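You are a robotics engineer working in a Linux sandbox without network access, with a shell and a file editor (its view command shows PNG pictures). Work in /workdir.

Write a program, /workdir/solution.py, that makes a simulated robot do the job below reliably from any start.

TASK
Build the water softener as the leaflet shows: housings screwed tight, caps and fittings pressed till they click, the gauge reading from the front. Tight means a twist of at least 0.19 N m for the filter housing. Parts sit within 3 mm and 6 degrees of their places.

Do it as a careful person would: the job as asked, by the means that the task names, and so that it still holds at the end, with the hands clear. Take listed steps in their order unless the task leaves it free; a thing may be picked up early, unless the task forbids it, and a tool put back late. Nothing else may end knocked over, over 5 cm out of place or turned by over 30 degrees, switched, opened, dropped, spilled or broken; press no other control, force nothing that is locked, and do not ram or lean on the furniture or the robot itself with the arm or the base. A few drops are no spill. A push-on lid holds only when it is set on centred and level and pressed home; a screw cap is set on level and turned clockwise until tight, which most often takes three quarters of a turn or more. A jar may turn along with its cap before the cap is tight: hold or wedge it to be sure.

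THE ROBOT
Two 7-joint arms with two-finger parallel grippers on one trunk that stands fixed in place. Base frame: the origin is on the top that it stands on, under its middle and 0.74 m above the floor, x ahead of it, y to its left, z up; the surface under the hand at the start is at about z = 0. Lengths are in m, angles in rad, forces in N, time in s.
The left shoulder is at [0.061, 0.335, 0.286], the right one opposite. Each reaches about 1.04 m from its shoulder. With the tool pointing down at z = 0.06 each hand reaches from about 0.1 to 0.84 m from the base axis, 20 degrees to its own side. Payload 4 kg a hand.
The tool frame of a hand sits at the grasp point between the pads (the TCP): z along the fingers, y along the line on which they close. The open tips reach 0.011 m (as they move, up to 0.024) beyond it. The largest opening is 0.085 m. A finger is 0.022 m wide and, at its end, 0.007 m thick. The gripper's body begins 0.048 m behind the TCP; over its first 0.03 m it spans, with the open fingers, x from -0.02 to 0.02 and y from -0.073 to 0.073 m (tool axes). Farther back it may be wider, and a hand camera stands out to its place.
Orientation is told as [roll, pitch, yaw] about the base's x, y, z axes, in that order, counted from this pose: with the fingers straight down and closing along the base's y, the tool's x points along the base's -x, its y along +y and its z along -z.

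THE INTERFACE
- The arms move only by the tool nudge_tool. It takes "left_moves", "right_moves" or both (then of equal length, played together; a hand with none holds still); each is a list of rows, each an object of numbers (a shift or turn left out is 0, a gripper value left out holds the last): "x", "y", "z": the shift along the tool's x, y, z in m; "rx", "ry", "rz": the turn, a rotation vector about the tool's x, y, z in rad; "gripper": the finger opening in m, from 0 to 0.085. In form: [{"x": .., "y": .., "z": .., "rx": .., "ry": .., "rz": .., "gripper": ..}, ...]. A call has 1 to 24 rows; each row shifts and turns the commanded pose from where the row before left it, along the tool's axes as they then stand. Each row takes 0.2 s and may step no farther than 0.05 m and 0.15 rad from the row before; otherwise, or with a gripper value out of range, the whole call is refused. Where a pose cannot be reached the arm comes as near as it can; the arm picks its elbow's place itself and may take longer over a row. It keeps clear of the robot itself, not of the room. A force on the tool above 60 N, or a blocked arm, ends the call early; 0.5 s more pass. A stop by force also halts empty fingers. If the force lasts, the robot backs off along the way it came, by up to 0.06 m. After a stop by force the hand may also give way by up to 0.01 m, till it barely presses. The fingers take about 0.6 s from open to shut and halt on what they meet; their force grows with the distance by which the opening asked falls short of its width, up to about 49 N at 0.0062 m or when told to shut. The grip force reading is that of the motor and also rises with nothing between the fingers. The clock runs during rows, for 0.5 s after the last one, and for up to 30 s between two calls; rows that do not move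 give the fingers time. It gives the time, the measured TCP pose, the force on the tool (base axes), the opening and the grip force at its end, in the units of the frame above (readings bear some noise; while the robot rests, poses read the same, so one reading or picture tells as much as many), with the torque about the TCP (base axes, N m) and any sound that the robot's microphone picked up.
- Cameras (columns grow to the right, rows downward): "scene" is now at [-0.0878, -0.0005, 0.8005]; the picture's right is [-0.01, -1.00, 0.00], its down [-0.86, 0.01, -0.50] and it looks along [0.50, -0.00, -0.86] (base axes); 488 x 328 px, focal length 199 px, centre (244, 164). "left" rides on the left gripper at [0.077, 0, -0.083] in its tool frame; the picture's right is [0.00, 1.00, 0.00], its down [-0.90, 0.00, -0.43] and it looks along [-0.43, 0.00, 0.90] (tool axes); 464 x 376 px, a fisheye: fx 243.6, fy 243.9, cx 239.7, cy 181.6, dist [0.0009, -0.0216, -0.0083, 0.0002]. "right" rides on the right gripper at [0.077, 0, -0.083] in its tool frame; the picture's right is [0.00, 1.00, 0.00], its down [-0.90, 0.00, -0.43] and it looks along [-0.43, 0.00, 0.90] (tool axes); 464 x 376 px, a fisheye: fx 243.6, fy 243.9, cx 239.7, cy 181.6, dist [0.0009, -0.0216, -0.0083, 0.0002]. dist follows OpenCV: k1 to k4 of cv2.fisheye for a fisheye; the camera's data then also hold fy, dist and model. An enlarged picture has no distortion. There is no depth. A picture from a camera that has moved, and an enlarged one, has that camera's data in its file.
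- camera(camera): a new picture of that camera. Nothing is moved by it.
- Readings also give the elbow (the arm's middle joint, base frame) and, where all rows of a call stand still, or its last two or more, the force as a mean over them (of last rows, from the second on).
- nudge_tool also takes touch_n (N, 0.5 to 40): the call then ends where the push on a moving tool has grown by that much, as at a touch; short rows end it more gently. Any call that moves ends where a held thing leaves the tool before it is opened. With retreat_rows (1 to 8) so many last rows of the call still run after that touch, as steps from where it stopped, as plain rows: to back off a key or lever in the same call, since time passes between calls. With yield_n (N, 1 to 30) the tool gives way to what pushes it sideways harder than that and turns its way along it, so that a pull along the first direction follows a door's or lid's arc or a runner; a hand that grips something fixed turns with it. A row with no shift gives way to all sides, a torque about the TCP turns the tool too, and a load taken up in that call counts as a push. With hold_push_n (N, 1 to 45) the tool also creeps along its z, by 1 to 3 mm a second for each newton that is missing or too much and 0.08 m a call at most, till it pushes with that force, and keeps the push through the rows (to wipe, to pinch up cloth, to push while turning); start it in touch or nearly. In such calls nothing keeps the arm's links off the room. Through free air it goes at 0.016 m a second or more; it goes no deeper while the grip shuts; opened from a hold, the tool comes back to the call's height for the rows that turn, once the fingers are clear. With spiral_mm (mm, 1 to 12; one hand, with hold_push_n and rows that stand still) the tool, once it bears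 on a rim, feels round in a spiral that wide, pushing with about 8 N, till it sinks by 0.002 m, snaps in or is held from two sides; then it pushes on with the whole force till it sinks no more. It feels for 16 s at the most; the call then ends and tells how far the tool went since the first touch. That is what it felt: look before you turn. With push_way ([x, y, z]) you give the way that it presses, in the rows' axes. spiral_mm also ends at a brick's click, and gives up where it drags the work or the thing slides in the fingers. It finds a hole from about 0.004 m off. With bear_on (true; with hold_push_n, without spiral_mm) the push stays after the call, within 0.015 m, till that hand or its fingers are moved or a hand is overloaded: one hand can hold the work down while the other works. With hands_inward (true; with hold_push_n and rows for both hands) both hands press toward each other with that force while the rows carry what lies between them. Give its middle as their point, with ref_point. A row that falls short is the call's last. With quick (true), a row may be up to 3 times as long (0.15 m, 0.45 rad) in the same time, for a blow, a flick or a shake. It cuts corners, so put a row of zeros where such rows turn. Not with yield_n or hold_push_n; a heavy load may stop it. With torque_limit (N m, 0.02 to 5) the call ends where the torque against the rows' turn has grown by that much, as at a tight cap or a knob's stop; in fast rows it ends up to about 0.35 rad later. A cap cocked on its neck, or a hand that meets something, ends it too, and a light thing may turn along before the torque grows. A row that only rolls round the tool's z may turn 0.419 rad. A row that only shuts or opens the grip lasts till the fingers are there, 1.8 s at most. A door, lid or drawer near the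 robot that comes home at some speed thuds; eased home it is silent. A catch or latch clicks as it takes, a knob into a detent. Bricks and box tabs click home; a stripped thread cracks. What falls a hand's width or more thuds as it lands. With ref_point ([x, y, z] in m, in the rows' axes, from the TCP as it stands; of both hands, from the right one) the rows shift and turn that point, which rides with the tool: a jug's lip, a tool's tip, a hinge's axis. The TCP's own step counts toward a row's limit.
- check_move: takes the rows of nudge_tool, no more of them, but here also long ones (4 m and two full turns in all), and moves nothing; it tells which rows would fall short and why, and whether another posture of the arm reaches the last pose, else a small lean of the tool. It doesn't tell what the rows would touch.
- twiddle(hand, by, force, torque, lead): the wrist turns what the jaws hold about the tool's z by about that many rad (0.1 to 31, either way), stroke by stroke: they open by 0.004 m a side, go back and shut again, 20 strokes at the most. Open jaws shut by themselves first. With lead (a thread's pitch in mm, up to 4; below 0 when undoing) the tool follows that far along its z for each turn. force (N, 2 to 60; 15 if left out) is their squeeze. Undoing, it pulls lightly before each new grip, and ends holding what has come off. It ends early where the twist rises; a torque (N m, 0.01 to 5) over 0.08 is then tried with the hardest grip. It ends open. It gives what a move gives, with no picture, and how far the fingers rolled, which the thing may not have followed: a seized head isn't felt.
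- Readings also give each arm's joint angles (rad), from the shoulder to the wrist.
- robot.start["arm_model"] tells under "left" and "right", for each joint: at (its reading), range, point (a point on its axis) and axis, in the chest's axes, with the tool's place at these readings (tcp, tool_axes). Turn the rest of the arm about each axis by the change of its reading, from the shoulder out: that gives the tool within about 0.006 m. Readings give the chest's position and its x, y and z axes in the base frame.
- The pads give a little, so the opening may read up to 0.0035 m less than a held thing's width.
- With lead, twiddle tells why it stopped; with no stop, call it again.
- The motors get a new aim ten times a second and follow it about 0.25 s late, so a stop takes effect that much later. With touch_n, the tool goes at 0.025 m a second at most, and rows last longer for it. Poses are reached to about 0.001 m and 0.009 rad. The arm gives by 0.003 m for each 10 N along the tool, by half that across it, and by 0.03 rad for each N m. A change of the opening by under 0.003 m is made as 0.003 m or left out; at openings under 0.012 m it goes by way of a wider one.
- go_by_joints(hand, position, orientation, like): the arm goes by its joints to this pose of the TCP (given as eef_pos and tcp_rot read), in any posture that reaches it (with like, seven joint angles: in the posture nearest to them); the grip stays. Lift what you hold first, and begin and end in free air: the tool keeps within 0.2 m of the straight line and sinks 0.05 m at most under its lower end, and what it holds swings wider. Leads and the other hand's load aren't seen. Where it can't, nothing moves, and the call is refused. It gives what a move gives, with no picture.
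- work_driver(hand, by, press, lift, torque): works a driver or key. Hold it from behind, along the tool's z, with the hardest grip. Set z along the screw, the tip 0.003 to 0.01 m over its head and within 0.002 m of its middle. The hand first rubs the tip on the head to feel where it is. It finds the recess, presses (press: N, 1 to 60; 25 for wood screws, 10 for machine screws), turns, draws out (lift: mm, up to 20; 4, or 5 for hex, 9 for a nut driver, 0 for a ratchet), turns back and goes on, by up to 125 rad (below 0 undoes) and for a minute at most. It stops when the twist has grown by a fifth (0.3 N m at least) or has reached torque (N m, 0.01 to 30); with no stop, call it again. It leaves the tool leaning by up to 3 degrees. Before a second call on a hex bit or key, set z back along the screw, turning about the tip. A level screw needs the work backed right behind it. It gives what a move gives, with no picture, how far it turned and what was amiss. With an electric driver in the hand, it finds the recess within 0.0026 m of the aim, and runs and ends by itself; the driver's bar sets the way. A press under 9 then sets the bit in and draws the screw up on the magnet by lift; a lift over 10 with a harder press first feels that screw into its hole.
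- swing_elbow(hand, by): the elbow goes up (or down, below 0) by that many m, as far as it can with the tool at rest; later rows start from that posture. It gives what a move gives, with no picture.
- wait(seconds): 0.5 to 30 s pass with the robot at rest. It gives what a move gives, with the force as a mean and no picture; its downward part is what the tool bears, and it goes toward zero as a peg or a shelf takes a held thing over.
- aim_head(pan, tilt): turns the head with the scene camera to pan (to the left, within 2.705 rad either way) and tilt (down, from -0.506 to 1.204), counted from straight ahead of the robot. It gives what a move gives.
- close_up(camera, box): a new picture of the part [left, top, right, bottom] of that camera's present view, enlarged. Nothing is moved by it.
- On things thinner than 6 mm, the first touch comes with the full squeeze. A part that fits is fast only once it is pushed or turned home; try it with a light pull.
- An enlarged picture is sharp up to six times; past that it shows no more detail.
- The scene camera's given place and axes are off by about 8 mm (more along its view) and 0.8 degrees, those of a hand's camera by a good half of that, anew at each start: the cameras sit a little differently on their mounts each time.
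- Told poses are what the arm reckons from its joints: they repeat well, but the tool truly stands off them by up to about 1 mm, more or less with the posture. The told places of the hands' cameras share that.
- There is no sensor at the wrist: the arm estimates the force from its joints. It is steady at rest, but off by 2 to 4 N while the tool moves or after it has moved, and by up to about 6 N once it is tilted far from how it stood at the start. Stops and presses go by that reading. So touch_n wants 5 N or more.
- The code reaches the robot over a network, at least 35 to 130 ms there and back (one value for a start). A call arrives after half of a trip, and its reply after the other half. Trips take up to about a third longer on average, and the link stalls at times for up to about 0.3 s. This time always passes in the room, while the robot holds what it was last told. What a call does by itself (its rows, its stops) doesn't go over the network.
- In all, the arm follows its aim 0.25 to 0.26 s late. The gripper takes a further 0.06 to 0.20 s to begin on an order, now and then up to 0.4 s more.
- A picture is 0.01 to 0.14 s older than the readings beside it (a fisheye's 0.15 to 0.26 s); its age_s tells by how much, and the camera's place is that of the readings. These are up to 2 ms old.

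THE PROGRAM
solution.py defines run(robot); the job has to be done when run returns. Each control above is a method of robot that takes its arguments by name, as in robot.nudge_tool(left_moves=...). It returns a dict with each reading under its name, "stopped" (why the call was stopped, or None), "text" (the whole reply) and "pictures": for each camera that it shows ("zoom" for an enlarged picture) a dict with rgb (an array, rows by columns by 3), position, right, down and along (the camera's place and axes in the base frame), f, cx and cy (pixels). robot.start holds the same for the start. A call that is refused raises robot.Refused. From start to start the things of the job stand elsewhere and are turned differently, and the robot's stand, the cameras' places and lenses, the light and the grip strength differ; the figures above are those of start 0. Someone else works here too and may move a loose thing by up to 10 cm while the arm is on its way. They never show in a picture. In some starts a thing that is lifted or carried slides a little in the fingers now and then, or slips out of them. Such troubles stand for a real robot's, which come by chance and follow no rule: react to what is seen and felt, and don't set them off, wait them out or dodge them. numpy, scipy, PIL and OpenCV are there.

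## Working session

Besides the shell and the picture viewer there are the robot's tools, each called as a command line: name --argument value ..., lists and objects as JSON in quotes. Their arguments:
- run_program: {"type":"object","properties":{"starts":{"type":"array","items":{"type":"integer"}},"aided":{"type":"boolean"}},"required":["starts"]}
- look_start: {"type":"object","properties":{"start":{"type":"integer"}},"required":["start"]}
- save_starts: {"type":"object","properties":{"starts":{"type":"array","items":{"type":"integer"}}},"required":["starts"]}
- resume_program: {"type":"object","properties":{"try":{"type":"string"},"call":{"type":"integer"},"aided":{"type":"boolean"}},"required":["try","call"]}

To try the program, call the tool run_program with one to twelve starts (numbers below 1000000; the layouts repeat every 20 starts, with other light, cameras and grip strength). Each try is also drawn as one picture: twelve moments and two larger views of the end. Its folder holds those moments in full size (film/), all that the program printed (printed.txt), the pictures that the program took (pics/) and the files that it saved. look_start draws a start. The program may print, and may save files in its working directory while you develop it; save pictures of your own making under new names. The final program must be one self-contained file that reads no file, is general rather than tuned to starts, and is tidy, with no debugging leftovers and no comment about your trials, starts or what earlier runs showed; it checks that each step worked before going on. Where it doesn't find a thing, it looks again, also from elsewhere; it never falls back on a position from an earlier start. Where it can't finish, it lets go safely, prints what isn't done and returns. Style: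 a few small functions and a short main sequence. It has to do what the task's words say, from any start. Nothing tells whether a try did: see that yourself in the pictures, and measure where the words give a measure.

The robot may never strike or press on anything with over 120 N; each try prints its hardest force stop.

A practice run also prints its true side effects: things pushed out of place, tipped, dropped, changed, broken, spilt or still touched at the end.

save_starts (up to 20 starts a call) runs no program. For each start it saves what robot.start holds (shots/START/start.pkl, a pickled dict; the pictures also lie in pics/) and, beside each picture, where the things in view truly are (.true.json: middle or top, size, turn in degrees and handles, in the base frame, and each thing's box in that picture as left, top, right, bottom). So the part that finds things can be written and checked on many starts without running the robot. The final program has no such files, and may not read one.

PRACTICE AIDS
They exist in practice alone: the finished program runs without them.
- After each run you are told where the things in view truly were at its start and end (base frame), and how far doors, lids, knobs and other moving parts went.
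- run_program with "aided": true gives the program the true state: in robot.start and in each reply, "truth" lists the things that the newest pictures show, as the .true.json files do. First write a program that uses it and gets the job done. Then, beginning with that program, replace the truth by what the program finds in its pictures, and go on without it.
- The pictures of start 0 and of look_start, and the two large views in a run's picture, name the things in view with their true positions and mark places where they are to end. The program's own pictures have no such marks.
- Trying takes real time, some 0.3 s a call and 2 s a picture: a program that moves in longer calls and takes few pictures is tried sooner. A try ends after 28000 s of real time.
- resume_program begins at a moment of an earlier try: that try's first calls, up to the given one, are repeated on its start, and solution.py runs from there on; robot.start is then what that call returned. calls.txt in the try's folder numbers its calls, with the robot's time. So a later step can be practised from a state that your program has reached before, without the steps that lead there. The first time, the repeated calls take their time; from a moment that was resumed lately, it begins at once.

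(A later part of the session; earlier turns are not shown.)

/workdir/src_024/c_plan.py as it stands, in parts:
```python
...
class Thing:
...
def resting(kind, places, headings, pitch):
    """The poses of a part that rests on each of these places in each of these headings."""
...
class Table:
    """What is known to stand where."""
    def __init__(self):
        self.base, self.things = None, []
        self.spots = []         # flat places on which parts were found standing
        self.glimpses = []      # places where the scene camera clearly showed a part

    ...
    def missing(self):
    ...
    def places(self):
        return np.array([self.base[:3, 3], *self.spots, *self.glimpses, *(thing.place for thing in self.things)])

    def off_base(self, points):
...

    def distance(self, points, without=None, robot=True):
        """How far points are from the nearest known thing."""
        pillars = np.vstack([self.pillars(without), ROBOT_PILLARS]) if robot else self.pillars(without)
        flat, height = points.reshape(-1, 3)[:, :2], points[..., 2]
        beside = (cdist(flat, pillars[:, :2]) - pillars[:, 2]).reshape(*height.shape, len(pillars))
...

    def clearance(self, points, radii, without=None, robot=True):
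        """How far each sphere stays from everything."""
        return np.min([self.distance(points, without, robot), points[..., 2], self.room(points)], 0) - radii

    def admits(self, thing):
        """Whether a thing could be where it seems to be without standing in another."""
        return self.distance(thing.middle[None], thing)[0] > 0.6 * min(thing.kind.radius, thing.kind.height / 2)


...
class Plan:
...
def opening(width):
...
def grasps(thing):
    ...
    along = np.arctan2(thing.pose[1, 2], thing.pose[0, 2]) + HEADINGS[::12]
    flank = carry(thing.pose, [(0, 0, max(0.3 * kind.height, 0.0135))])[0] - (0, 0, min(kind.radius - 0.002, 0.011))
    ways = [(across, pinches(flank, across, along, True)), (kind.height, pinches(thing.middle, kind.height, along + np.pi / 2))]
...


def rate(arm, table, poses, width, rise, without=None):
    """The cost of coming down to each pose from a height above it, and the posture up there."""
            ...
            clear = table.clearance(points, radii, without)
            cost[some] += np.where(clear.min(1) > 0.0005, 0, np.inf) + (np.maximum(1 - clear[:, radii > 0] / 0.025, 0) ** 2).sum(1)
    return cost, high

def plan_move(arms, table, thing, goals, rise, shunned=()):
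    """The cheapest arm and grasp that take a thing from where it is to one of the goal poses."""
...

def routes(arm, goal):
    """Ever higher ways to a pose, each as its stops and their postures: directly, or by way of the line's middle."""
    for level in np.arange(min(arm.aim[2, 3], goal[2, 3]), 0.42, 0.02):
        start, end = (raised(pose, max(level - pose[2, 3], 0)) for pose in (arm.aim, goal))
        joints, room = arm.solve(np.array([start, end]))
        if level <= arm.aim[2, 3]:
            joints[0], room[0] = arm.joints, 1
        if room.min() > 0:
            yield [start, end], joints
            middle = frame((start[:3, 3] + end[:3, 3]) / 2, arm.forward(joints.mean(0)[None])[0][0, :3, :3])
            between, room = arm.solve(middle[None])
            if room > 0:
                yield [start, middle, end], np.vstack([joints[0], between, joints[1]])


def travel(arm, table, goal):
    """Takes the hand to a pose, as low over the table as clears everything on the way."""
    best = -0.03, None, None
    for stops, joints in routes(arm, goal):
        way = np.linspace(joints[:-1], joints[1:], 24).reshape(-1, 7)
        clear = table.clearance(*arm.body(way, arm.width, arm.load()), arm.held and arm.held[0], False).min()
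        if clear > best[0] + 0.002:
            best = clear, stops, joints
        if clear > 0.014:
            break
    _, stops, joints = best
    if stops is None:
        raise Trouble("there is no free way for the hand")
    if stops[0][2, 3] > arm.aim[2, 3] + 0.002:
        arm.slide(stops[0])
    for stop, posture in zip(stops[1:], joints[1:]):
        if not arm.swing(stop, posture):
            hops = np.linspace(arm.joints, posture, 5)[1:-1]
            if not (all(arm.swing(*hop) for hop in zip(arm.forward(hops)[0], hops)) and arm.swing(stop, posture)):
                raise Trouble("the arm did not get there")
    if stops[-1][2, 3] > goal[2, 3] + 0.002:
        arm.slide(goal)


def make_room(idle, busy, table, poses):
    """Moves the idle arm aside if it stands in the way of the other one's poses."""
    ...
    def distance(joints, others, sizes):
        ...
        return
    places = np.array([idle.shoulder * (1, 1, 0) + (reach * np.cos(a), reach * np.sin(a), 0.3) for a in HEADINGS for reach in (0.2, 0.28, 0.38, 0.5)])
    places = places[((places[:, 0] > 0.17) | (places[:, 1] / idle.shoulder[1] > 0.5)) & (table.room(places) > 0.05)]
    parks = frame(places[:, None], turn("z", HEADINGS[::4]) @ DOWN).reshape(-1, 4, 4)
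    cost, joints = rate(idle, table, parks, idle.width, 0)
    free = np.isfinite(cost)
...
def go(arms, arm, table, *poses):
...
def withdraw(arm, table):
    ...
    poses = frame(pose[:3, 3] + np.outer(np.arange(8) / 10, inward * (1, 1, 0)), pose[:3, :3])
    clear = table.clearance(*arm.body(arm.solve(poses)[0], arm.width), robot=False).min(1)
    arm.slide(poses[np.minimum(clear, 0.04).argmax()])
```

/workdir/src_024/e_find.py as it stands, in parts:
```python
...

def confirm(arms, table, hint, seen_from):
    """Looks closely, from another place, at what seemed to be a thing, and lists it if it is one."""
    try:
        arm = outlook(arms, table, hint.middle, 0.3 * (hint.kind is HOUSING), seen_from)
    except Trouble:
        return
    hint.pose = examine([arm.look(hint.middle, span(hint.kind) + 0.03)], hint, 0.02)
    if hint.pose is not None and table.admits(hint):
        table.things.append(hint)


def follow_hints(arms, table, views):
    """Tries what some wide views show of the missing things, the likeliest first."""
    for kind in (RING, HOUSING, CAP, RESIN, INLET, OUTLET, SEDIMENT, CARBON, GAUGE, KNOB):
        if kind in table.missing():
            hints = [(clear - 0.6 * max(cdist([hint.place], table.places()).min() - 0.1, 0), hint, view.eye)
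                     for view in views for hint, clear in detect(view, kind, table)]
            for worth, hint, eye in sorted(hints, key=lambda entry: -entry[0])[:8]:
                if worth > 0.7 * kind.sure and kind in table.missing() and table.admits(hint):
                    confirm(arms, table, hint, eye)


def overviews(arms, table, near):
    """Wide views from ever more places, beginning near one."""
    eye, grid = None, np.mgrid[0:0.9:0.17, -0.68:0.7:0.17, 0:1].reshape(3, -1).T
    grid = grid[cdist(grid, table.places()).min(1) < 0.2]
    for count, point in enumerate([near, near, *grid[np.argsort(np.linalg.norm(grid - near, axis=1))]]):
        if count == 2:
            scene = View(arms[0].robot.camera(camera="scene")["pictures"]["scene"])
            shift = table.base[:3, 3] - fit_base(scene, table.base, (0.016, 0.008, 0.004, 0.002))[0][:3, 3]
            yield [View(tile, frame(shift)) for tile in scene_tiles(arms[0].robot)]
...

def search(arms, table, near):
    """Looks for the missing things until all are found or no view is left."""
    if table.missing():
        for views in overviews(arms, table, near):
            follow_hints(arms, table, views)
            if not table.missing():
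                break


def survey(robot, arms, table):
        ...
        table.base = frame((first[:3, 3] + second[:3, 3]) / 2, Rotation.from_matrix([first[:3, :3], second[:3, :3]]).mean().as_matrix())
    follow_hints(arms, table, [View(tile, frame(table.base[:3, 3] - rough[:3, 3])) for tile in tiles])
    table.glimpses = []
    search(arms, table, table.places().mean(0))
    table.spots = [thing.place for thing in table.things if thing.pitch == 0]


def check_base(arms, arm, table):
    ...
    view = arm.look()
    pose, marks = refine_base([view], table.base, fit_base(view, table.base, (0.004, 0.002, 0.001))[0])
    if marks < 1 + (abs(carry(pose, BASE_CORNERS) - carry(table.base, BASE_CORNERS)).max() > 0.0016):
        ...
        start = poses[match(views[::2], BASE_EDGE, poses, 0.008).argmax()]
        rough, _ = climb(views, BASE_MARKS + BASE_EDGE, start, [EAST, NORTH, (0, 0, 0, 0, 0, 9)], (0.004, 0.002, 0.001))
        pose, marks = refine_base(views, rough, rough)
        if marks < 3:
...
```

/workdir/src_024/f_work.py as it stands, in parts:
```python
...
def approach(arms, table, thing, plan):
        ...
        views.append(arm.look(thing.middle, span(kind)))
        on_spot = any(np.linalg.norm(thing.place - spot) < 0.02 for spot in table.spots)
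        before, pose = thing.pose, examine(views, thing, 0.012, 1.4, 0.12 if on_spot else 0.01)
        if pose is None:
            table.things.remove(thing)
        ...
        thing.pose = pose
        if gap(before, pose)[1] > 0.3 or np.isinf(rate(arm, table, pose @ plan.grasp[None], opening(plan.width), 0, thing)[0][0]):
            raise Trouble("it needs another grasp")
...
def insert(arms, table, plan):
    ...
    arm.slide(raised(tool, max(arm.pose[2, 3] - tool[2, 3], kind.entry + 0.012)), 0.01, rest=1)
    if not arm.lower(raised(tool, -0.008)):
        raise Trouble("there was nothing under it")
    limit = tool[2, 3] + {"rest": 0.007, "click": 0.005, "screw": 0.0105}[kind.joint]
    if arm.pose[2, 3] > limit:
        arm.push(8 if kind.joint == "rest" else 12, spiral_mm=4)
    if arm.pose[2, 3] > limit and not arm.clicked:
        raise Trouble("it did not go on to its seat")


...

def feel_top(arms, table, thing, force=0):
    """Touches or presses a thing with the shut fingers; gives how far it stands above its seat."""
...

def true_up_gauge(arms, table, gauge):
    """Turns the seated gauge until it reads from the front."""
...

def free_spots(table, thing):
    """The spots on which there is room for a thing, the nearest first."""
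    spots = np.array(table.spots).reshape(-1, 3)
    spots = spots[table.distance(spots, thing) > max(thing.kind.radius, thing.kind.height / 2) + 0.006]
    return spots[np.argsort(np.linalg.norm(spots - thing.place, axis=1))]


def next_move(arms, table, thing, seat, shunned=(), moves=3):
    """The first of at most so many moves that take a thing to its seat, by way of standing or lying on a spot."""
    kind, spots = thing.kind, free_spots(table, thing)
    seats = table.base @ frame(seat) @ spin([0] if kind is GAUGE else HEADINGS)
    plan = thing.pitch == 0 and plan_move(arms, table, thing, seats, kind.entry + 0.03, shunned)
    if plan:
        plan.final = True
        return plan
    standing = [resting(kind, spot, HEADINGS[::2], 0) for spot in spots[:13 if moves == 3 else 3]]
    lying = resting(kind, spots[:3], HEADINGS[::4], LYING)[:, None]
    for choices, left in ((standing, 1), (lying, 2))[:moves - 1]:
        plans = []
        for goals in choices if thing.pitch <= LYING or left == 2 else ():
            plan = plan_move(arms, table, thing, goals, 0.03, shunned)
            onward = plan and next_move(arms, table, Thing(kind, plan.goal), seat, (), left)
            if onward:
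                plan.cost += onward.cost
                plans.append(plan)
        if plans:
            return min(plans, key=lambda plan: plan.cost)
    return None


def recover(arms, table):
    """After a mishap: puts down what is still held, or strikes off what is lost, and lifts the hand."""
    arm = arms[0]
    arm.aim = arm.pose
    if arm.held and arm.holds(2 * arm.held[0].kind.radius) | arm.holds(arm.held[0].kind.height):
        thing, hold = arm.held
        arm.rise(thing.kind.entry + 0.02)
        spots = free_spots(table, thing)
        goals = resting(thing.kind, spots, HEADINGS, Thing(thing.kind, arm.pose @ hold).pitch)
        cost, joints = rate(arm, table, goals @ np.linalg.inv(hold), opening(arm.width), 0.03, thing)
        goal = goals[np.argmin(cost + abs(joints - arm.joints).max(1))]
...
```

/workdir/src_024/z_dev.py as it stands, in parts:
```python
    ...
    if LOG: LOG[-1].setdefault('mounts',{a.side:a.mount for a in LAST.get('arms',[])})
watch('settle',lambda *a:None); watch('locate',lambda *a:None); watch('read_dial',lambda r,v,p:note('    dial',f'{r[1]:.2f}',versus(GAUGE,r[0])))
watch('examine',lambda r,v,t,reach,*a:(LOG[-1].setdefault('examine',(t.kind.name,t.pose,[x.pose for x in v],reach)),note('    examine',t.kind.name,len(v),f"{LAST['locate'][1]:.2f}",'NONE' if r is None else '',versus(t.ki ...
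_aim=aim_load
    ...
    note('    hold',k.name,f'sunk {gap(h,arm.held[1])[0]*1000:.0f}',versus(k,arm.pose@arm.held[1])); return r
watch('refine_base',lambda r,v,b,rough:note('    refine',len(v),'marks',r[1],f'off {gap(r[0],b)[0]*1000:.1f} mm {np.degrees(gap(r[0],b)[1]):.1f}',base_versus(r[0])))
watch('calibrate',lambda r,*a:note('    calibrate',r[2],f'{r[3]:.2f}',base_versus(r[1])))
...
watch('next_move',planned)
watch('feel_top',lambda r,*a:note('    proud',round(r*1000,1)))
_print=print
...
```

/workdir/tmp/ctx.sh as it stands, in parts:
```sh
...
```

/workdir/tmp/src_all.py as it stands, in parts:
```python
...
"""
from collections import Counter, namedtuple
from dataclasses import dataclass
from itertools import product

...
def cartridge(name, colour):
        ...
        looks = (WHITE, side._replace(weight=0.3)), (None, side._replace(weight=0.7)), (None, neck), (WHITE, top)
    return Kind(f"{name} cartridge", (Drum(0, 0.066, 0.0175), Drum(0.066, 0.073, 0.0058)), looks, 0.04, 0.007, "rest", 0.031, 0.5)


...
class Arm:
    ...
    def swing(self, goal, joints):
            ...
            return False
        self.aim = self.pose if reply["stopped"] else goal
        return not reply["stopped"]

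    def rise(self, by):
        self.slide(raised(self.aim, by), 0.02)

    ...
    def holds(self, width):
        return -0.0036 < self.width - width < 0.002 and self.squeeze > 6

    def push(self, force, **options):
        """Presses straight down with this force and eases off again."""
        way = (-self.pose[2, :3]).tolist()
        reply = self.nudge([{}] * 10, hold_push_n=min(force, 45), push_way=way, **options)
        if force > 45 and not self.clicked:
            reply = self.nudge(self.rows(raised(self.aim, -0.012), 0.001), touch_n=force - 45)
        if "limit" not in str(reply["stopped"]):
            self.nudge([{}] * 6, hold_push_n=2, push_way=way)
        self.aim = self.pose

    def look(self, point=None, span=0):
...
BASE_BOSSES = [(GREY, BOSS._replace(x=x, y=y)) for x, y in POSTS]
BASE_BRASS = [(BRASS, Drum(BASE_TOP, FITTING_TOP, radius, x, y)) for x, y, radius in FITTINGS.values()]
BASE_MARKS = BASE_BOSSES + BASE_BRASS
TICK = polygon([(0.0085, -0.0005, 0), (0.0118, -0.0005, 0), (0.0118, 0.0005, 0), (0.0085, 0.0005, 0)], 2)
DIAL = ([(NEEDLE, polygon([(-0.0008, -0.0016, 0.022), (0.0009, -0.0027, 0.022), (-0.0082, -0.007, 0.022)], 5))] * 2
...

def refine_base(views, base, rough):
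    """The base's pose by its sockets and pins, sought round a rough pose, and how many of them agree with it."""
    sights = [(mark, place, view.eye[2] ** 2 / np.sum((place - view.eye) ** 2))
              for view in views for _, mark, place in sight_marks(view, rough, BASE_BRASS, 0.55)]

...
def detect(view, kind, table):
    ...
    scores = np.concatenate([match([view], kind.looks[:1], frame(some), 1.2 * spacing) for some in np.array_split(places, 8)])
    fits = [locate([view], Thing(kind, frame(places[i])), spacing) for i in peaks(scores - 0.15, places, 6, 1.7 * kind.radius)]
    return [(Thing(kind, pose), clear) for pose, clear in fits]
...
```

```bash
cd /workdir/tmp && python - <<'E'
from ed import sub
sub('a_head','from collections import Counter, namedtuple\n','from collections import Counter, namedtuple\nfrom contextlib import suppress\n',
'''0.04, 0.007, "rest", 0.031, 0.5)''','''0.04, 0.007, "rest", 0.031,
                0.58 if colour == WHITE else 0.5)''')
sub('b_arm','''        self.aim = self.pose if reply["stopped"] else goal
        return not reply["stopped"]
''','''        self.aim = self.pose if reply["stopped"] else goal
        if reply["stopped"]:
            raise Trouble("the arm was stopped on its way")
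        return True
''','width < 0.002 and','width < 0.0011 and',
'''    def push(self, force, **options):
        """Presses straight down with this force and eases off again."""
        way = (-self.pose[2, :3]).tolist()
        reply = self.nudge([{}] * 10, hold_push_n=min(force, 45), push_way=way, **options)
        if force > 45 and not self.clicked:
            reply = self.nudge(self.rows(raised(self.aim, -0.012), 0.001), touch_n=force - 45)
        if "limit" not in str(reply["stopped"]):
            self.nudge([{}] * 6, hold_push_n=2, push_way=way)
        self.aim = self.pose
''','''    def push(self, force, shift=(0, 0, 0), **options):
        """Pushes straight down with this force, after a sideways shift; gives the force on the tool."""
        rows = self.rows(frame(shift) @ self.aim, 0.01) + [{}] * 6
        reply = self.nudge(rows, hold_push_n=force, push_way=(-self.pose[2, :3]).tolist(), **options)
        self.aim = self.pose
        return np.array(reply[f"{self.side}_ft_force"])

    def press(self, extra=0):
        """Presses ever harder till it clicks, taking back what the arm bends sideways under the load; then eases off."""
        shifts = [np.zeros(3)]
        for force in (20, 35, 45, 45):
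            if not self.clicked:
                shifts.append(self.push(force, shifts[-1]) * (0.0003, 0.0003, 0))
        if extra and not self.clicked:
            self.nudge(self.rows(raised(self.aim, -0.012), 0.001), touch_n=extra)
        self.push(2, -np.sum(shifts[:-1], 0) + np.zeros(3))
''')
sub('c_plan','''        self.spots = []         # flat places on which parts were found standing
''','''        self.spots = []         # flat places on which parts stood at first, each with that part's radius
''','''        return np.array([self.base[:3, 3], *self.spots, *self.glimpses, *(thing.place for thing in self.things)])
''','''        return np.array([self.base[:3, 3], *(spot for spot, _ in self.spots), *self.glimpses, *(thing.place for thing in self.things)])

    def on_spot(self, thing):
        return any(np.linalg.norm(thing.place - spot) < 0.02 for spot, _ in self.spots)

    def marks(self):
        """What shows best where the base is: its sockets and pins, or the parts that sit on them."""
        marks, seated = [], [thing.kind for thing in self.things if thing.seated]
        for kind, (x, y, radius) in FITTINGS.items():
            colour, drum = kind.looks[-1] if kind in seated else (BRASS, Drum(0, FITTING_TOP - BASE_TOP, radius))
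            marks.append((colour, Drum(drum.bottom + BASE_TOP, drum.top + BASE_TOP, drum.radius, x, y)))
        return marks
''','''    def distance(self, points, without=None, robot=True):
        """How far points are from the nearest known thing."""
        pillars = np.vstack([self.pillars(without), ROBOT_PILLARS]) if robot else self.pillars(without)
''','''    def distance(self, points, without=None):
        """How far points are from the nearest known thing."""
        pillars = np.vstack([self.pillars(without), ROBOT_PILLARS])
''','''    def clearance(self, points, radii, without=None, robot=True):
        """How far each sphere stays from everything."""
        return np.min([self.distance(points, without, robot), points''','''    def clearance(self, points, radii, without=None):
        """How far each sphere stays from everything."""
        return np.min([self.distance(points, without), points''',
'''        return self.distance(thing.middle[None], thing)[0] > 0.6 * min(thing.kind.radius, thing.kind.height / 2)
''','''        kind = thing.kind
        core = min(kind.radius, kind.height / 2)
        return self.distance(carry(thing.pose, np.linspace((0, 0, core), (0, 0, kind.height - core), 5)), thing).min() > 0.6 * core
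''','(0, 0, max(0.3 * kind.height, 0.0135))','(0, 0, max(0.9 * kind.low, 0.0105))',
'def rate(arm, table, poses, width, rise, without=None):','def rate(arm, table, poses, width, rise, without=None, least=0.001):',
'clear.min(1) > 0.0005','clear.min(1) > least',
'arm.width), robot=False).min(1)','arm.width)).min(1)')
s=open('/workdir/src/c_plan.py').read()
a=s.index('def routes('); b=s.index('def make_room(')
s=s[:a]+'''def routes(arm, goal):
    """Ever higher ways to a pose, each as its stops and their postures: directly, or by way of a place between."""
    lowest = min(arm.aim[2, 3], goal[2, 3])
    for level in np.arange(lowest, max(lowest, 0.44) + 0.02, 0.02):
        start, end = (raised(pose, max(level - pose[2, 3], 0)) for pose in (arm.aim, goal))
        joints, room = arm.solve(np.array([start, end]))
        if level <= arm.aim[2, 3]:
            joints[0], room[0] = arm.joints, 1
        if room.min() > 0:
            yield [start, end], joints
            for ahead in (0, 0.12):
                middle = frame((start[:3, 3] + end[:3, 3]) / 2 + (ahead, 0, 0), arm.forward(joints.mean(0)[None])[0][0, :3, :3])
                between, room = arm.solve(middle[None])
                if room > 0:
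                    yield [start, middle, end], np.vstack([joints[0], between, joints[1]])


def hops(arm, first, last, goal):
    """Poses and postures from one posture to another, so close that the tool keeps near the straight line between them."""
    postures = np.linspace(first, last, 5)
    poses = arm.forward(postures)[0]
    if (abs(poses - np.linspace(poses[0], poses[-1], 5))[:, :3, 3] < (0.08, 0.08, 0.03)).all():
        return [(goal, last)]
    return hops(arm, first, postures[2], poses[2]) + hops(arm, postures[2], last, goal)


def travel(arm, table, goal, tries=3):
    """Takes the hand to a pose, as low over the table as clears everything on the way."""
    best = -0.02, None, None
    for stops, joints in routes(arm, goal):
        way = np.linspace(joints[:-1], joints[1:], 24).reshape(-1, 7)
        clear = table.clearance(*arm.body(way, arm.width, arm.load()), arm.held and arm.held[0]).min()
        if clear > best[0] + 0.002:
            best = clear, stops, joints
        if clear > (0.014 if arm.held else 0.025):
            break
    _, stops, joints = best
    if stops is None or not tries:
        raise Trouble("there is no free way for the hand")
    if stops[0][2, 3] > arm.aim[2, 3] + 0.002:
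        arm.slide(stops[0])
    if not all(arm.swing(*hop) for leg in zip(joints, joints[1:], stops[1:]) for hop in hops(arm, *leg)):
        arm.rise(0.05)
        travel(arm, table, goal, tries - 1)
    elif stops[-1][2, 3] > goal[2, 3] + 0.002:
        arm.slide(goal)


'''+s[b:]
open('/workdir/src/c_plan.py','w').write(s)
sub('c_plan','''    places = np.array([idle.shoulder * (1, 1, 0) + (reach * np.cos(a), reach * np.sin(a), 0.3) for a in HEADINGS for reach in (0.2, 0.28, 0.38, 0.5)])
    places = places[((places[:, 0] > 0.17) | (places[:, 1] / idle.shoulder[1] > 0.5)) & (table.room(places) > 0.05)]
    parks = frame(places[:, None], turn("z", HEADINGS[::4]) @ DOWN).reshape(-1, 4, 4)
''','''    outward = turn("z", np.sign(idle.shoulder[1]) * np.arange(-0.9, 2.2, 0.25))
    places = carry(frame(idle.shoulder * (1, 1, 0), outward), [(0.22, 0, 0.3), (0.3, 0, 0.3), (0.4, 0, 0.3), (0.5, 0, 0.3), (0.26, 0, 0.46)])
    parks = frame(places[table.room(places) > 0.05][:, None], turn("z", HEADINGS[::4]) @ DOWN).reshape(-1, 4, 4)
''')
sub('d_see','''BASE_BRASS = [(BRASS, Drum(BASE_TOP, FITTING_TOP, radius, x, y)) for x, y, radius in FITTINGS.values()]
BASE_MARKS = BASE_BOSSES + BASE_BRASS
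''','''BASE_MARKS = BASE_BOSSES + Table().marks()
''','''def refine_base(views, base, rough):
    """The base's pose by its sockets and pins, sought round a rough pose, and how many of them agree with it."""''',
'''def refine_base(views, marks, base, rough):
    """The base's pose by its marks, which are sought round a rough pose, and how many of them agree with it."""''',
'sight_marks(view, rough, BASE_BRASS, 0.55)','sight_marks(view, rough, marks, 0.55)','places, 6, 1.7 * kind.radius','places, 8, 1.7 * kind.radius')
s=open('/workdir/src/e_find.py').read()
a=s.index('def confirm('); b=s.index('def overviews(')
s=s[:a]+'''def confirm(arms, table, hint, seen_from):
    """Looks closely, from another place, at what seemed to be a thing; tells whether it is one.
    While the parts are still as they were laid out, only the nipples are taken to lie."""
    kind = hint.kind
    mark, width = carry(hint.pose, [(0, 0, kind.mark)])[0], span(kind) + 0.03 + 1.5 * abs(kind.height / 2 - kind.mark)
    try:
        arm = outlook(arms, table, mark, 0.3 * (kind is HOUSING), seen_from)
    except Trouble:
        return False
    hint.pose = examine([arm.look(mark, width)], hint, 0.02)
    return hint.pose is not None and table.admits(hint) and bool(hint.pitch == 0 or table.spots or kind in (INLET, OUTLET))


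def follow_hints(arms, table, views, kinds, blanks):
    """Tries what some wide views show of the missing things, the likeliest first, but no blank more than twice."""
    for kind in kinds:
        if kind in table.missing():
            hints = [(clear - 0.6 * max(cdist([hint.place], table.places()).min() - 0.1, 0), hint, view.eye)
                     for view in views for hint, clear in detect(view, kind, table)]
            for worth, hint, eye in sorted(hints, key=lambda entry: -entry[0])[:8]:
                place = hint.place
                tried = sum(other is kind and np.linalg.norm(blank - place) < 0.03 for other, blank in blanks)
                if worth > 0.7 * min(kind.sure, 0.55) and tried < 2 and kind in table.missing() and table.admits(hint):
                    if confirm(arms, table, hint, eye):
                        table.things.append(hint)
                    else:
                        blanks.append((kind, place))


'''+s[b:]
open('/workdir/src/e_find.py','w').write(s)
sub('e_find','''def search(arms, table, near):
    """Looks for the missing things until all are found or no view is left."""
    if table.missing():
        for views in overviews(arms, table, near):
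            follow_hints(arms, table, views)
            if not table.missing():
                break
''','''def search(arms, table, kinds, near):
    """Looks for the missing things of these kinds until all are found or no view is left."""
    places, blanks = overviews(arms, table, near), []
    while set(kinds) & set(table.missing()) and (views := next(places, None)):
        follow_hints(arms, table, views, kinds, blanks)
''','''    follow_hints(arms, table, [View(tile, frame(table.base[:3, 3] - rough[:3, 3])) for tile in tiles])
    table.glimpses = []
    search(arms, table, table.places().mean(0))
    table.spots = [thing.place for thing in table.things if thing.pitch == 0]
''','''    kinds = RING, INLET, HOUSING, CAP, RESIN, OUTLET, CARBON, SEDIMENT, GAUGE, KNOB     # the plainest to see come first
    follow_hints(arms, table, [View(tile, frame(table.base[:3, 3] - rough[:3, 3])) for tile in tiles], kinds, [])
    table.glimpses = []
    search(arms, table, kinds, table.places().mean(0))
    table.spots = [(thing.place, thing.kind.radius) for thing in table.things if thing.pitch == 0]
''','refine_base([view], table.base, fit','refine_base([view], table.marks(), table.base, fit','refine_base(views, rough, rough)','refine_base(views, table.marks(), rough, rough)',
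'climb(views, BASE_MARKS + BASE_EDGE, start','climb(views, table.marks() + BASE_BOSSES + BASE_EDGE, start')

sub('f_work','''        on_spot = any(np.linalg.norm(thing.place - spot) < 0.02 for spot in table.spots)
        before, pose = thing.pose, examine(views, thing, 0.012, 1.4, 0.12 if on_spot else 0.01)
''','''        before, pose = thing.pose, examine(views, thing, 0.012, 1.3, 0.12 if table.on_spot(thing) else 0.01)
''','opening(plan.width), 0, thing)[0][0]','opening(plan.width), 0, thing, -0.001)[0][0]',
'''    if not arm.lower(raised(tool, -0.008)):
        raise Trouble("there was nothing under it")
    limit = tool[2, 3] + {"rest": 0.007, "click": 0.005, "screw": 0.0105}[kind.joint]
    if arm.pose[2, 3] > limit:
        arm.push(8 if kind.joint == "rest" else 12, spiral_mm=4)
    if arm.pose[2, 3] > limit and not arm.clicked:
        raise Trouble("it did not go on to its seat")
''','''    limit = tool[2, 3] + {"rest": 0.007, "click": 0.005, "screw": 0.04}[kind.joint]
    for spirals_left in (2, 1, 0):
        if not arm.clicked and not arm.lower(raised(arm.aim, tool[2, 3] - 0.012 - arm.aim[2, 3])):
            raise Trouble("there was nothing under it")
        if arm.pose[2, 3] < limit or arm.clicked:
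            return
        if spirals_left:
            arm.push(12 if kind.joint == "click" else 5, spiral_mm=4)
            arm.push(2)
    raise Trouble("it did not go on to its seat")
''')
s=open('/workdir/src/f_work.py').read()
a=s.index('def feel_top('); b=s.index('def true_up_gauge(')
s=s[:a]+'''def touch_top(arms, table, thing):
    """Sets the shut fingers on a thing; gives the arm and how far the thing stands above its seat."""
    arm, pose = reach_over(arms, table, thing, thing.kind.height, 0)
    if not arm.lower(raised(pose, -0.008)):
        table.things.remove(thing)
        raise Trouble("it is not on its seat")
    return arm, arm.pose[2, 3] - pose[2, 3]


def place(arms, table, plan):
    """Puts the held thing on its seat, presses it if it is to click, and lifts the fingers clear of it."""
    arm, thing = plan.arm, plan.arm.held[0]
    insert(arms, table, plan)
    if thing.kind.joint == "click":
        arm.press()
    release(arm)
    thing.pose, thing.seated = plan.goal, True
    arm.rise(thing.kind.height - thing.kind.low + 0.02)


def press_home(arms, table, thing):
    """Presses on a thing with the shut fingers unless it has clicked."""
    for presses_left in (2, 1, 0):
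        if any(arm.clicked for arm in arms):
            return
        if presses_left:
            arm, _ = touch_top(arms, table, thing)
            arm.press(extra=9)
            arm.rise(0.02)
    thing.seated = False
    raise Trouble("it did not click")


def twist(arms, table, housing, turns):
    """Screws a housing by at most so many turns, or undoes it; tells whether the full torque was reached."""
    arm, pose = reach_over(arms, table, housing, HOUSING.low + 0.006, opening(2 * HOUSING.radius))
    arm.lower(pose)
    way = int(np.sign(turns))
    for _ in range(abs(turns)):
        stop = arm.keep(arm.robot.twiddle(hand=arm.side, by=6.3 * way, force=30, torque=0.45, lead=3 * way))["stopped"]
        if stop:
            break
    arm.grip(opening(2 * HOUSING.radius))
    arm.aim = arm.pose
    arm.rise(0.04)
    return "torque asked" in str(stop)


def screw_home(arms, table, housing):
    """Screws a housing tight and feels whether it is all the way down; if not, it is undone again."""
    tight = twist(arms, table, housing, 3)
    arm, proud = touch_top(arms, table, housing)
    arm.rise(0.02)
    if not tight or proud > 0.003:
        twist(arms, table, housing, -3)
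        housing.seated = False
        raise Trouble("it did not screw tight")


def shows_seated(arm, thing, trust):
    """Whether a hand's camera shows a thing standing on its seat."""
    pose, clear = settle([arm.look(thing.middle, span(thing.kind))], thing.kind, thing.pose, (0.002, 0.001, 0.0005))
    return clear * trust > thing.kind.sure and gap(pose, thing.pose)[0] < 0.007


def check_resting(arms, table, thing):
    """Makes sure by the camera, if need be from other places, that a loose thing stands on its seat."""
    arm = arms[0]
    for _ in range(3):
        if shows_seated(arm, thing, 1.4):
            return
        arm = outlook(arms, table, thing.middle, 0.3, arm.lens.eye)
    table.things.remove(thing)
    raise Trouble("it is not on its seat")


'''+s[b:]
a=s.index('def free_spots(')
s=s[:a]+'''def free_spots(table, thing):
    """The spots on which there is room for a thing, the nearest first."""
    spots = np.reshape([spot for spot, radius in table.spots if radius > thing.kind.radius - 0.006], (-1, 3))
    spots = spots[table.distance(spots, thing) > max(thing.kind.radius, thing.kind.height / 2) + 0.006]
    return spots[np.argsort(np.linalg.norm(spots - thing.place, axis=1))]


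def next_move(arms, table, thing, seat, shunned=(), moves=3):
    """The first of at most so many moves that take a thing to its seat, by way of standing or lying on a spot.
    A thing that has left its spot may stand askew, so it is stood on one first."""
    kind, spots = thing.kind, free_spots(table, thing)
    seats = table.base @ frame(seat) @ spin([0] if kind is GAUGE else HEADINGS)
    direct = plan_move(arms, table, thing, seats, kind.entry + 0.03, shunned) if thing.pitch == 0 else None
    if direct:
        direct.final = True
        if table.on_spot(thing):
            return direct
    standing = [resting(kind, spot, HEADINGS[::2], 0) for spot in spots[:13 if moves == 3 else 3]]
    lying = resting(kind, spots[:3], HEADINGS[::4], LYING)[:, None]
    for choices, left in ((standing, 1), (lying, 2))[:moves - 1]:
        plans = []
        for goals in choices if thing.pitch <= LYING or left == 2 else ():
            plan = plan_move(arms, table, thing, goals, 0.03, shunned)
            onward = plan and next_move(arms, table, Thing(kind, plan.goal), seat, (), left)
            if onward:
                plan.cost += onward.cost
                plans.append(plan)
        if plans or direct:
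            return min(plans, key=lambda plan: plan.cost, default=direct)
    return direct


def put_aside(arms, table):
    """Puts the held thing down, as it hangs, on the free spot that is easiest to reach."""
    arm, (thing, hold) = arms[0], arms[0].held
    arm.rise(thing.kind.entry + 0.02)
    places = np.vstack([free_spots(table, thing), thing.place])
    goals = resting(thing.kind, places, HEADINGS, Thing(thing.kind, arm.pose @ hold).pitch)
    cost, joints = rate(arm, table, goals @ np.linalg.inv(hold), opening(arm.width), 0.03, thing)
    goal = goals[np.argmin(cost + abs(joints - arm.joints).max(1))]
    go(arms, arm, table, raised(goal @ np.linalg.inv(hold), 0.03))
    arm.lower(raised(arm.aim, -0.045))
    release(arm)
    thing.pose = goal


def recover(arms, table):
    """After a mishap: puts down what is still held, or strikes off what is lost, and lifts the hand."""
    arm = arms[0]
    arm.aim = arm.pose
    if arm.held and (arm.holds(2 * arm.held[0].kind.radius) or arm.holds(arm.held[0].kind.height)):
        put_aside(arms, table)
    elif arm.held:
        table.things.remove(arm.held[0])
        arm.held = None
    if arm.width < 0.08:
        arm.grip(arm.width + 0.012)
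    arm.rise(0.06 * (arm.pose[2, 3] < 0.22))


def find_part(arms, table, kind, seat, near):
    """The part for a step. A missing one is sought, first on its seat, on to which it may have fallen."""
    if kind in table.missing():
        thing = Thing(kind, table.base @ frame(seat), True)
        if shows_seated(outlook(arms, table, thing.middle, 0.3), thing, 1):
            table.things.append(thing)
            return thing
        search(arms, table, [kind], near)
    loose = [thing for thing in table.things if thing.kind is kind and not thing.seated]
    return min(loose, key=lambda thing: np.linalg.norm(thing.place - table.base[:3, 3]), default=None)


def bring(arms, table, thing, seat, shunned):
    """Takes a thing to its seat in one move or several."""
    for _ in range(4):
        plan = next_move(arms, table, thing, seat, shunned) or next_move(arms, table, thing, seat)
        if not plan:
            break
        pick(arms, table, thing, plan)
        if plan.final:
            return place(arms, table, plan)
        set_down(plan.arm, table, plan)
    raise Trouble("no hand gets at it")


def fit_part(arms, table, kind, seat):
    """Does one step of the leaflet, trying afresh after each mishap."""
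    shunned, near, searches_left = [], table.base[:3, 3], 2
    for attempt in range(12):
        try:
            if attempt:
                recover(arms, table)
            thing = find_part(arms, table, kind, seat, near)
            if thing is None:
                searches_left -= 1
                raise Trouble("it is not to be seen")
            arms[0].clicked = arms[1].clicked = False
            if not thing.seated:
                bring(arms, table, thing, seat, shunned)
            {"rest": check_resting, "click": press_home, "screw": screw_home}[kind.joint](arms, table, thing)
            return thing
        except Trouble as trouble:
            print(f"{kind.name}: {trouble}")
            near = arms[0].pose[:3, 3] * (1, 1, 0)
            if isinstance(trouble, Blocked):
                shunned.append(arms[0].pose)
            if not searches_left:
                break
    raise Trouble(f"the {kind.name} could not be fitted")


def run(robot):
    arms, table, done = [Arm(robot, "left"), Arm(robot, "right")], Table(), 0
    try:
        survey(robot, arms, table)
        for kind, seat in STEPS:
            thing = fit_part(arms, table, kind, seat)
            if kind is GAUGE:
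                true_up_gauge(arms, table, thing)
            done += 1
        print("The water softener is built.")
    except Trouble as trouble:
        print(f"Stopped, as {trouble}. Not done: {', '.join(kind.name for kind, _ in STEPS[done:])}.")
        with suppress(Trouble):
            recover(arms, table)
    arms[0].rise(max(0.24 - arms[0].pose[2, 3], 0))
'''
open('/workdir/src/f_work.py','w').write(s)
sub('z_dev',"lambda r,v,b,rough:","lambda r,v,m,b,rough:","watch('feel_top',lambda r,*a:note('    proud',round(r*1000,1)))",
"""watch('touch_top',lambda r,*a:note('    proud',round(r[1]*1000,1)))
watch('shows_seated',lambda r,a,t,tr:note('    seated',r,f"{LAST['settle'][1]:.2f}",versus(t.kind,LAST['settle'][0])))""",
"watch('read_dial',lambda r,v,p:note('    dial',f'{r[1]:.2f}',versus(GAUGE,r[0])))","watch('read_dial',lambda r,v,p:sys._getframe(2).f_code.co_name!='settle' and note('    dial',f'{r[1]:.2f}',versus(GAUGE,r[0])))",
"""f"{LAST['locate'][1]:.2f}",'NONE'""","""f"{LAST['settle'][1]:.2f}",'NONE'""")
E
cd /workdir && ./build.sh && grep -n "GAUGE.sure" src/*.py
```

```text
src/f_work.py:57:        hold = hold @ spin(turned(arm.pose @ hold, pose) * (clear > GAUGE.sure))
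src/f_work.py:208:        if clear > GAUGE.sure and abs(error) < 0.04:
src/f_work.py:211:        if clear > GAUGE.sure:
```

run_program --starts '[12,13]' --aided true

```text
start 12: the program ran to its end; ended at 1378 s after 707 calls; force stops 0; side effects: none; picture: runs/025_start12/film.png
truly, at the start (base frame, m): softener base middle [0.178, 0.063, 0.043], turned -99.0 degrees; sealing ring middle [0.165, 0.315, 0.009], turned -90.0 degrees; sediment cartridge middle [0.295, 0.315, 0.041], turned -90.0 degrees; sealing ring middle [0.165, 0.39, 0.009], turned -90.0 degrees; resin cartridge middle [0.295, 0.39, 0.041], turned -90.0 degrees; sealing ring middle [0.165, 0.465, 0.009], turned -90.0 degrees; carbon cartridge middle [0.295, 0.465, 0.041], turned -90.0 degrees; cartridge cap middle [0.227, 0.315, 0.011], turned -90.0 degrees; filter housing middle [0.269, -0.243, 0.06], turned -88.0 degrees; cartridge cap middle [0.227, 0.39, 0.011], turned -90.0 degrees; filter housing middle [0.282, -0.334, 0.06], turned -88.0 degrees; cartridge cap middle [0.227, 0.465, 0.011], turned -90.0 degrees; filter housing middle [0.365, -0.264, 0.06], turned -88.0 degrees; inlet nipple middle [0.114, -0.123, 0.009], turned 59.0 degrees; outlet nipple middle [0.026, -0.184, 0.009], turned -127.0 degrees; pressure gauge middle [0.183, -0.346, 0.015], turned -88.0 degrees
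truly, at the end (base frame, m): softener base middle [0.178, 0.062, 0.043], turned -99.0 degrees; sediment cartridge middle [0.22, 0.146, 0.092], turned -144.0 degrees; resin cartridge middle [0.205, 0.057, 0.092], turned -159.0 degrees; sealing ring middle [0.19, -0.031, 0.051], turned -84.0 degrees; carbon cartridge middle [0.191, -0.031, 0.092], turned 96.0 degrees; cartridge cap middle [0.22, 0.146, 0.128], turned -84.0 degrees; filter housing middle [0.22, 0.146, 0.09], turned -46.0 degrees; cartridge cap middle [0.205, 0.057, 0.128], turned -70.0 degrees; filter housing middle [0.191, -0.031, 0.09], turned 38.0 degrees; cartridge cap middle [0.191, -0.031, 0.128], turned -84.0 degrees; filter housing middle [0.205, 0.058, 0.09], turned -17.0 degrees; inlet nipple middle [0.154, 0.183, 0.056], turned 167.0 degrees; outlet nipple middle [0.117, -0.044, 0.056], turned -118.0 degrees; pressure gauge middle [0.142, 0.109, 0.045], turned -99.0 degrees; blending knob middle [0.129, 0.03, 0.044], turned -23.0 degrees; parts tray middle [0.275, 0.39, 0.006], turned -90.0 degrees
The water softener is built.

start 13: the program ran to its end; ended at 1635 s after 1009 calls; force stops 0; side effects: none; picture: runs/025_start13/film.png
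truly, at the start (base frame, m): softener base middle [0.372, 0.075, 0.043], turned 142.0 degrees; sealing ring middle [0.315, 0.365, 0.009], turned -90.0 degrees; sediment cartridge middle [0.445, 0.365, 0.041], turned -90.0 degrees; sealing ring middle [0.315, 0.44, 0.009], turned -90.0 degrees; resin cartridge middle [0.445, 0.44, 0.041], turned -90.0 degrees; sealing ring middle [0.315, 0.515, 0.009], turned -90.0 degrees; carbon cartridge middle [0.445, 0.515, 0.041], turned -90.0 degrees; cartridge cap middle [0.377, 0.365, 0.011], turned -90.0 degrees; filter housing middle [0.426, -0.202, 0.06], turned -92.0 degrees; cartridge cap middle [0.377, 0.44, 0.011], turned -90.0 degrees; filter housing middle [0.433, -0.295, 0.06], turned -92.0 degrees; cartridge cap middle [0.377, 0.515, 0.011], turned -90.0 degrees; filter housing middle [0.52, -0.231, 0.06], turned -92.0 degrees; inlet nipple middle [0.222, -0.119, 0.009], turned 92.0 degrees; outlet nipple middle [0.175, -0.068, 0.009], turned -89.0 degrees; pressure gauge middle [0.332, -0.299, 0.015], turned -92.0 degrees
truly, at the end (base frame, m): softener base middle [0.372, 0.075, 0.043], turned 142.0 degrees; sealing ring middle [0.425, -0.003, 0.051], turned -98.0 degrees; sediment cartridge middle [0.425, -0.002, 0.092], turned -173.0 degrees; sealing ring middle [0.354, 0.053, 0.051], turned 172.0 degrees; resin cartridge middle [0.355, 0.053, 0.092], turned 157.0 degrees; sealing ring middle [0.283, 0.109, 0.051], turned -98.0 degrees; carbon cartridge middle [0.283, 0.109, 0.092], turned -173.0 degrees; cartridge cap middle [0.425, -0.002, 0.128], turned -173.0 degrees; filter housing middle [0.425, -0.002, 0.09], turned -103.0 degrees; cartridge cap middle [0.355, 0.053, 0.128], turned 157.0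 degrees; filter housing middle [0.284, 0.109, 0.09], turned -22.0 degrees; filter housing middle [0.354, 0.053, 0.09], turned -85.0 degrees; inlet nipple middle [0.489, 0.038, 0.056], turned -173.0 degrees; outlet nipple middle [0.308, 0.18, 0.056], turned 142.0 degrees; pressure gauge middle [0.518, -0.255, 0.02], turned -6.0 degrees; blending knob middle [0.367, 0.134, 0.044], turned -114.0 degrees
pressure gauge: it is no longer where it was
pressure gauge: it slipped out of the fingers
pressure gauge: no hand gets at it
pressure gauge: no hand gets at it
pressure gauge: no hand gets at it
pressure gauge: no hand gets at it
pressure gauge: no hand gets at it
pressure gauge: no hand gets at it
pressure gauge: no hand gets at it
pressure gauge: no hand gets at it
pressure gauge: no hand gets at it
pressure gauge: no hand gets at it
Stopped, as the pressure gauge could not be fitted. Not done: pressure gauge.
```

```bash
cd /workdir && tmp/ctx.sh 025_start13 "gauge: it slipped" 9 2 | cut -c1-190; grep -E "examine pressure|== plan pressure|seated" runs/025_start13/trace.txt | tail -32 | cut -c1-150 | uniq -c -f0 | head -30; cat tmp/dbg2.py
```

```text
515-613 1139.0 R swing<travel<go<approach [0.5173,-0.2281,0.1045] [0.002,-0.145,-0.262] F [-1.0,-0.9,-1.2] w 0.0452 0.2 
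516-614 1139.8 R grip<approach<pick<bring [0.5175,-0.2281,0.1046] [0.002,-0.145,-0.264] F [-1.2,-0.8,-1.3] w 0.0452 0.0 
517- examine pressure gauge 1 1.31 [ 0.5202 -0.2289 0.015 ] tilt 0 | err 0.1 0.1 -0.0 true tilt 0 yaw err 0.0
518-617 1144.0 R slide<approach<pick<bring [0.5177,-0.2284,0.0588] [-0.005,-0.154,-0.262] F [-0.7,0.9,0.5] w 0.0452 0.1 
519- examine pressure gauge 2 1.30 [ 0.52 -0.229 0.015] tilt 0 | err -0.0 -0.0 -0.0 true tilt 0 yaw err 0.0
520-620 1148.3 R slide<approach<pick<bring [0.518,-0.228,0.0338] [0.003,-0.15,-0.263] F [-1.1,-0.1,1.0] w 0.0452 0.1 
521-621 1149.5 R grip<pick<bring [0.518,-0.228,0.0338] [0.003,-0.15,-0.263] F [-0.8,-0.2,1.0] w 0.0308 38.0 
522-622 1150.4 R slide<rise<pick<bring [0.518,-0.228,0.064] [0.003,-0.15,-0.263] F [-0.7,1.0,-1.5] w 0.0308 37.9 
523-623 1151.9 R slide<travel<insert<place [0.518,-0.2287,0.204] [0.003,-0.152,-0.263] F [-1.7,1.1,-1.4] w 0.022 0.0 STOP the held thing left the tool 
524:PRINT pressure gauge: it slipped out of the fingers
525-624 1153.1 R grip<recover [0.5181,-0.2287,0.2039] [0.003,-0.152,-0.263] F [-1.7,1.1,-1.3] w 0.034 0.0 
526-625 1154.4 R slide<rise<recover [0.5183,-0.2293,0.2642] [0.005,-0.152,-0.263] F [-1.1,0.9,-1.3] w 0.034 0.1 
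      1     examine pressure gauge 1 0.13 NONE [ 0.2215 -0.0475  0.015 ] tilt 180 | err -296.5 207.5 -5.0 true tilt 90 yaw err -174.0
      1     examine pressure gauge 1 0.39 NONE [0.2679 0.5463 0.02  ] tilt 90 | err -250.1 801.3 -0.0 true tilt 90 yaw err 166.4
      1     examine pressure gauge 1 0.40 NONE [ 0.515 -0.122  0.02 ] tilt 90 | err -3.0 133.0 0.0 true tilt 90 yaw err 96.0
      1     examine pressure gauge 1 0.39 NONE [ 0.5145 -0.1215  0.02  ] tilt 90 | err -3.5 133.5 -0.0 true tilt 90 yaw err 93.4
      1     examine pressure gauge 1 0.27 NONE [0.2857 0.4865 0.02  ] tilt 90 | err -232.3 741.5 -0.0 true tilt 90 yaw err 60.8
      1     examine pressure gauge 1 0.42 NONE [ 0.5752 -0.136   0.02  ] tilt 90 | err 57.2 119.0 -0.0 true tilt 90 yaw err -101.0
      1     examine pressure gauge 1 0.44 NONE [0.3992 0.5818 0.02  ] tilt 90 | err -118.8 836.8 -0.0 true tilt 90 yaw err 133.8
      1     examine pressure gauge 1 0.54 NONE [0.5436 0.2988 0.02  ] tilt 90 | err 25.6 553.8 -0.0 true tilt 90 yaw err 15.1
      1     examine pressure gauge 1 0.40 NONE [-0.057   0.4405  0.02  ] tilt 90 | err -575.0 695.5 0.0 true tilt 90 yaw err 93.5
      1     examine pressure gauge 1 0.28 NONE [-0.0535  0.4365  0.02  ] tilt 90 | err -571.5 691.5 -0.0 true tilt 90 yaw err -171.4
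      1     examine pressure gauge 1 0.28 NONE [0.74  0.571 0.02 ] tilt 90 | err 222.0 826.0 -0.0 true tilt 90 yaw err 0.8
      1     examine pressure gauge 1 0.68  [-0.061   0.3972  0.02  ] tilt 90 | err -579.0 652.2 -0.0 true tilt 90 yaw err -66.4
      3 == plan pressure gauge NONE cpu 160
      9 == plan pressure gauge NONE cpu 161
      8 == plan pressure gauge NONE cpu 162
from t_base import *
import types
KINDS={k.name:k for k,_ in STEPS}
r=types.SimpleNamespace(start=pickle.load(open('/workdir/shots/2/start.pkl','rb'))); arms=[Arm(r,'right'),Arm(r,'left')]
tb=Table(); tb.base=frame((0.433,-0.192,0),turn('z',np.radians(-175)))
tb.spots=[np.array([*p,0.004]) for p in [(0.177,-0.014),(0.269,0.078),(0.124,0.039),(0.216,0.131),(0.071,0.092),(0.163,0.184),(0.221,0.03),(0.685,-0.311),(0.168,0.083),(0.754,-0.373),(0.115,0.136),(0.773,-0.266)]]
tb.things=[Thing(k,tb.base@frame(s),True) for k,s in STEPS[:12]]+[Thing(GAUGE,frame((0.684,-0.445,0.004))),Thing(KNOB,frame((0.7465,-0.467,0.004)))]
th=Thing(INLET,resting(INLET,(0.687,-0.311,0.004),[0.0],LYING)[0]); tb.things.append(th)
for h in HEADINGS[::2]:
    th.pose=resting(INLET,(0.687,-0.311,0.004),[h],LYING)[0]; w,P=grasps(th)[0]
    c,_=rate(arms[0],tb,P,opening(w),HOVER,th); lean=np.arccos(np.clip(-P[:,2,2],-1,1))
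    ps=[plan_move(arms,tb,th,resting(INLET,s,HEADINGS[::2],0),0.03) for s in free_spots(tb,th)]
    print(round(h,2),np.isfinite(c).sum(),len(c),[round(float(p.cost)) if p else None for p in ps])
th.pose=resting(INLET,(0.687,-0.311,0.004),[0],LYING)[0]; t0=time.time(); p=next_move(arms,tb,th,STEPS[12][1]); print(p.cost,p.width,p.goal,time.time()-t0)
```

```bash
cd /workdir/tmp && cat data.py; awk '/gauge: it slipped/{f=1} f' ../runs/025_start13/trace.txt | grep -E "picture|examine|seated" | head -14 | cut -c1-150; cat > t_see.py <<'E'
# t_see.py RUN i j k ... : sheet of logged pictures
from t_base import *
L=log(sys.argv[1],True); ims=[]
for i in sys.argv[2:]:
    im=load(L[int(i)])['rgb'].copy(); im=cv2.resize(im,(int(im.shape[1]*376/im.shape[0]),376),interpolation=cv2.INTER_AREA); im=np.pad(im,((0,0),(0,max(464-im.shape[1],0)),(0,0)))[:,:464].copy()
    cv2.putText(im,i,(5,25),0,0.9,(255,0,0),2); ims.append(im)
sheet(ims,3,1)
E
```

```text
import pickle,glob,cv2,numpy as np,sys
sys.path.insert(0,'/workdir'); sys.path.insert(0,'/workdir/tmp')
np.set_printoptions(precision=2,suppress=True,linewidth=170)
def log(run):
    L=pickle.load(open(f'/workdir/runs/{run}/log.pkl','rb'))
    for l in L: l['pic']['rgb']=cv2.imdecode(l['pic']['rgb'],1); l['run']=run; l.setdefault('tag','')
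    return L
def runs(*pats): return [f.split('/')[-2] for p in pats for f in sorted(glob.glob(f'/workdir/runs/{p}/log.pkl'))]
def sheet(ims,cols,scale=1,out='/workdir/tmp/a.png'):
    ims=[cv2.resize(i,None,fx=scale,fy=scale,interpolation=cv2.INTER_AREA if scale<1 else cv2.INTER_CUBIC) for i in ims]
    h=max(i.shape[0] for i in ims);w=max(i.shape[1] for i in ims); W=np.zeros((h*((len(ims)+cols-1)//cols),w*min(cols,len(ims)),3),np.uint8)
    for k,i in enumerate(ims): W[(k//cols)*h:(k//cols)*h+i.shape[0],(k%cols)*w:(k%cols)*w+i.shape[1]]=i
    cv2.imwrite(out,W[:,:,::-1])
def log(run,lazy=False):
    L=pickle.load(open(f'/workdir/runs/{run}/log.pkl','rb')); F=[f for f in sorted(glob.glob(f'/workdir/runs/{run}/pics/*.png'),key=lambda f:int(f.split('/')[-1].split('_')[0])) if '/000_' not in f]
    for i,l in enumerate(L):
        l['run']=run; l['i']=i; l.setdefault('tag','')
        if 'rgb' in l['pic']: l['pic']['rgb']=cv2.imdecode(l['pic']['rgb'],1)
        else:
            l['file']=F[len(F)-len(L)+i]
            if not lazy: load(l)
    return L
def load(l):
    if 'rgb' not in l['pic']: l['pic']['rgb']=np.ascontiguousarray(cv2.imread(l['file'])[:,:,::-1])
    return l['pic']
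628   picture 120 look<shows_seated<find_part right [278, 96, 356, 174]
    seated False 0.04 [0.4381 0.0711 0.045 ] tilt 0 | err -79.9 326.1 25.0 true tilt 90 yaw err 173.2
631   picture 121 look<overviews<search<find_part right 
634   picture 122 look<confirm<follow_hints<search right [332, 97, 410, 175]
    examine pressure gauge 1 0.62 NONE [0.6212 0.0686 0.02  ] tilt 90 | err 103.2 323.6 -0.0 true tilt 90 yaw err 26.9
636   picture 123 look<confirm<follow_hints<search right [244, 140, 326, 222]
    examine pressure gauge 1 0.32 NONE [ 0.616  -0.1065  0.02  ] tilt 90 | err 98.0 148.5 -0.0 true tilt 90 yaw err 90.7
638   picture 124 look<confirm<follow_hints<search right [239, 98, 326, 186]
    examine pressure gauge 1 0.64 NONE [ 0.5485 -0.0595  0.015 ] tilt 180 | err 30.5 195.5 -5.0 true tilt 90 yaw err -174.0
640   picture 125 look<confirm<follow_hints<search right [312, 48, 395, 132]
    examine pressure gauge 1 0.54 NONE [0.5035 0.0385 0.02  ] tilt 90 | err -14.5 293.5 -0.0 true tilt 90 yaw err -37.0
642   picture 126 look<confirm<follow_hints<search right [220, 103, 308, 191]
    examine pressure gauge 1 0.49 NONE [ 0.55   -0.0995  0.02  ] tilt 90 | err 32.0 155.5 -0.0 true tilt 90 yaw err -86.6
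644   picture 127 look<confirm<follow_hints<search right [309, 90, 390, 171]
```

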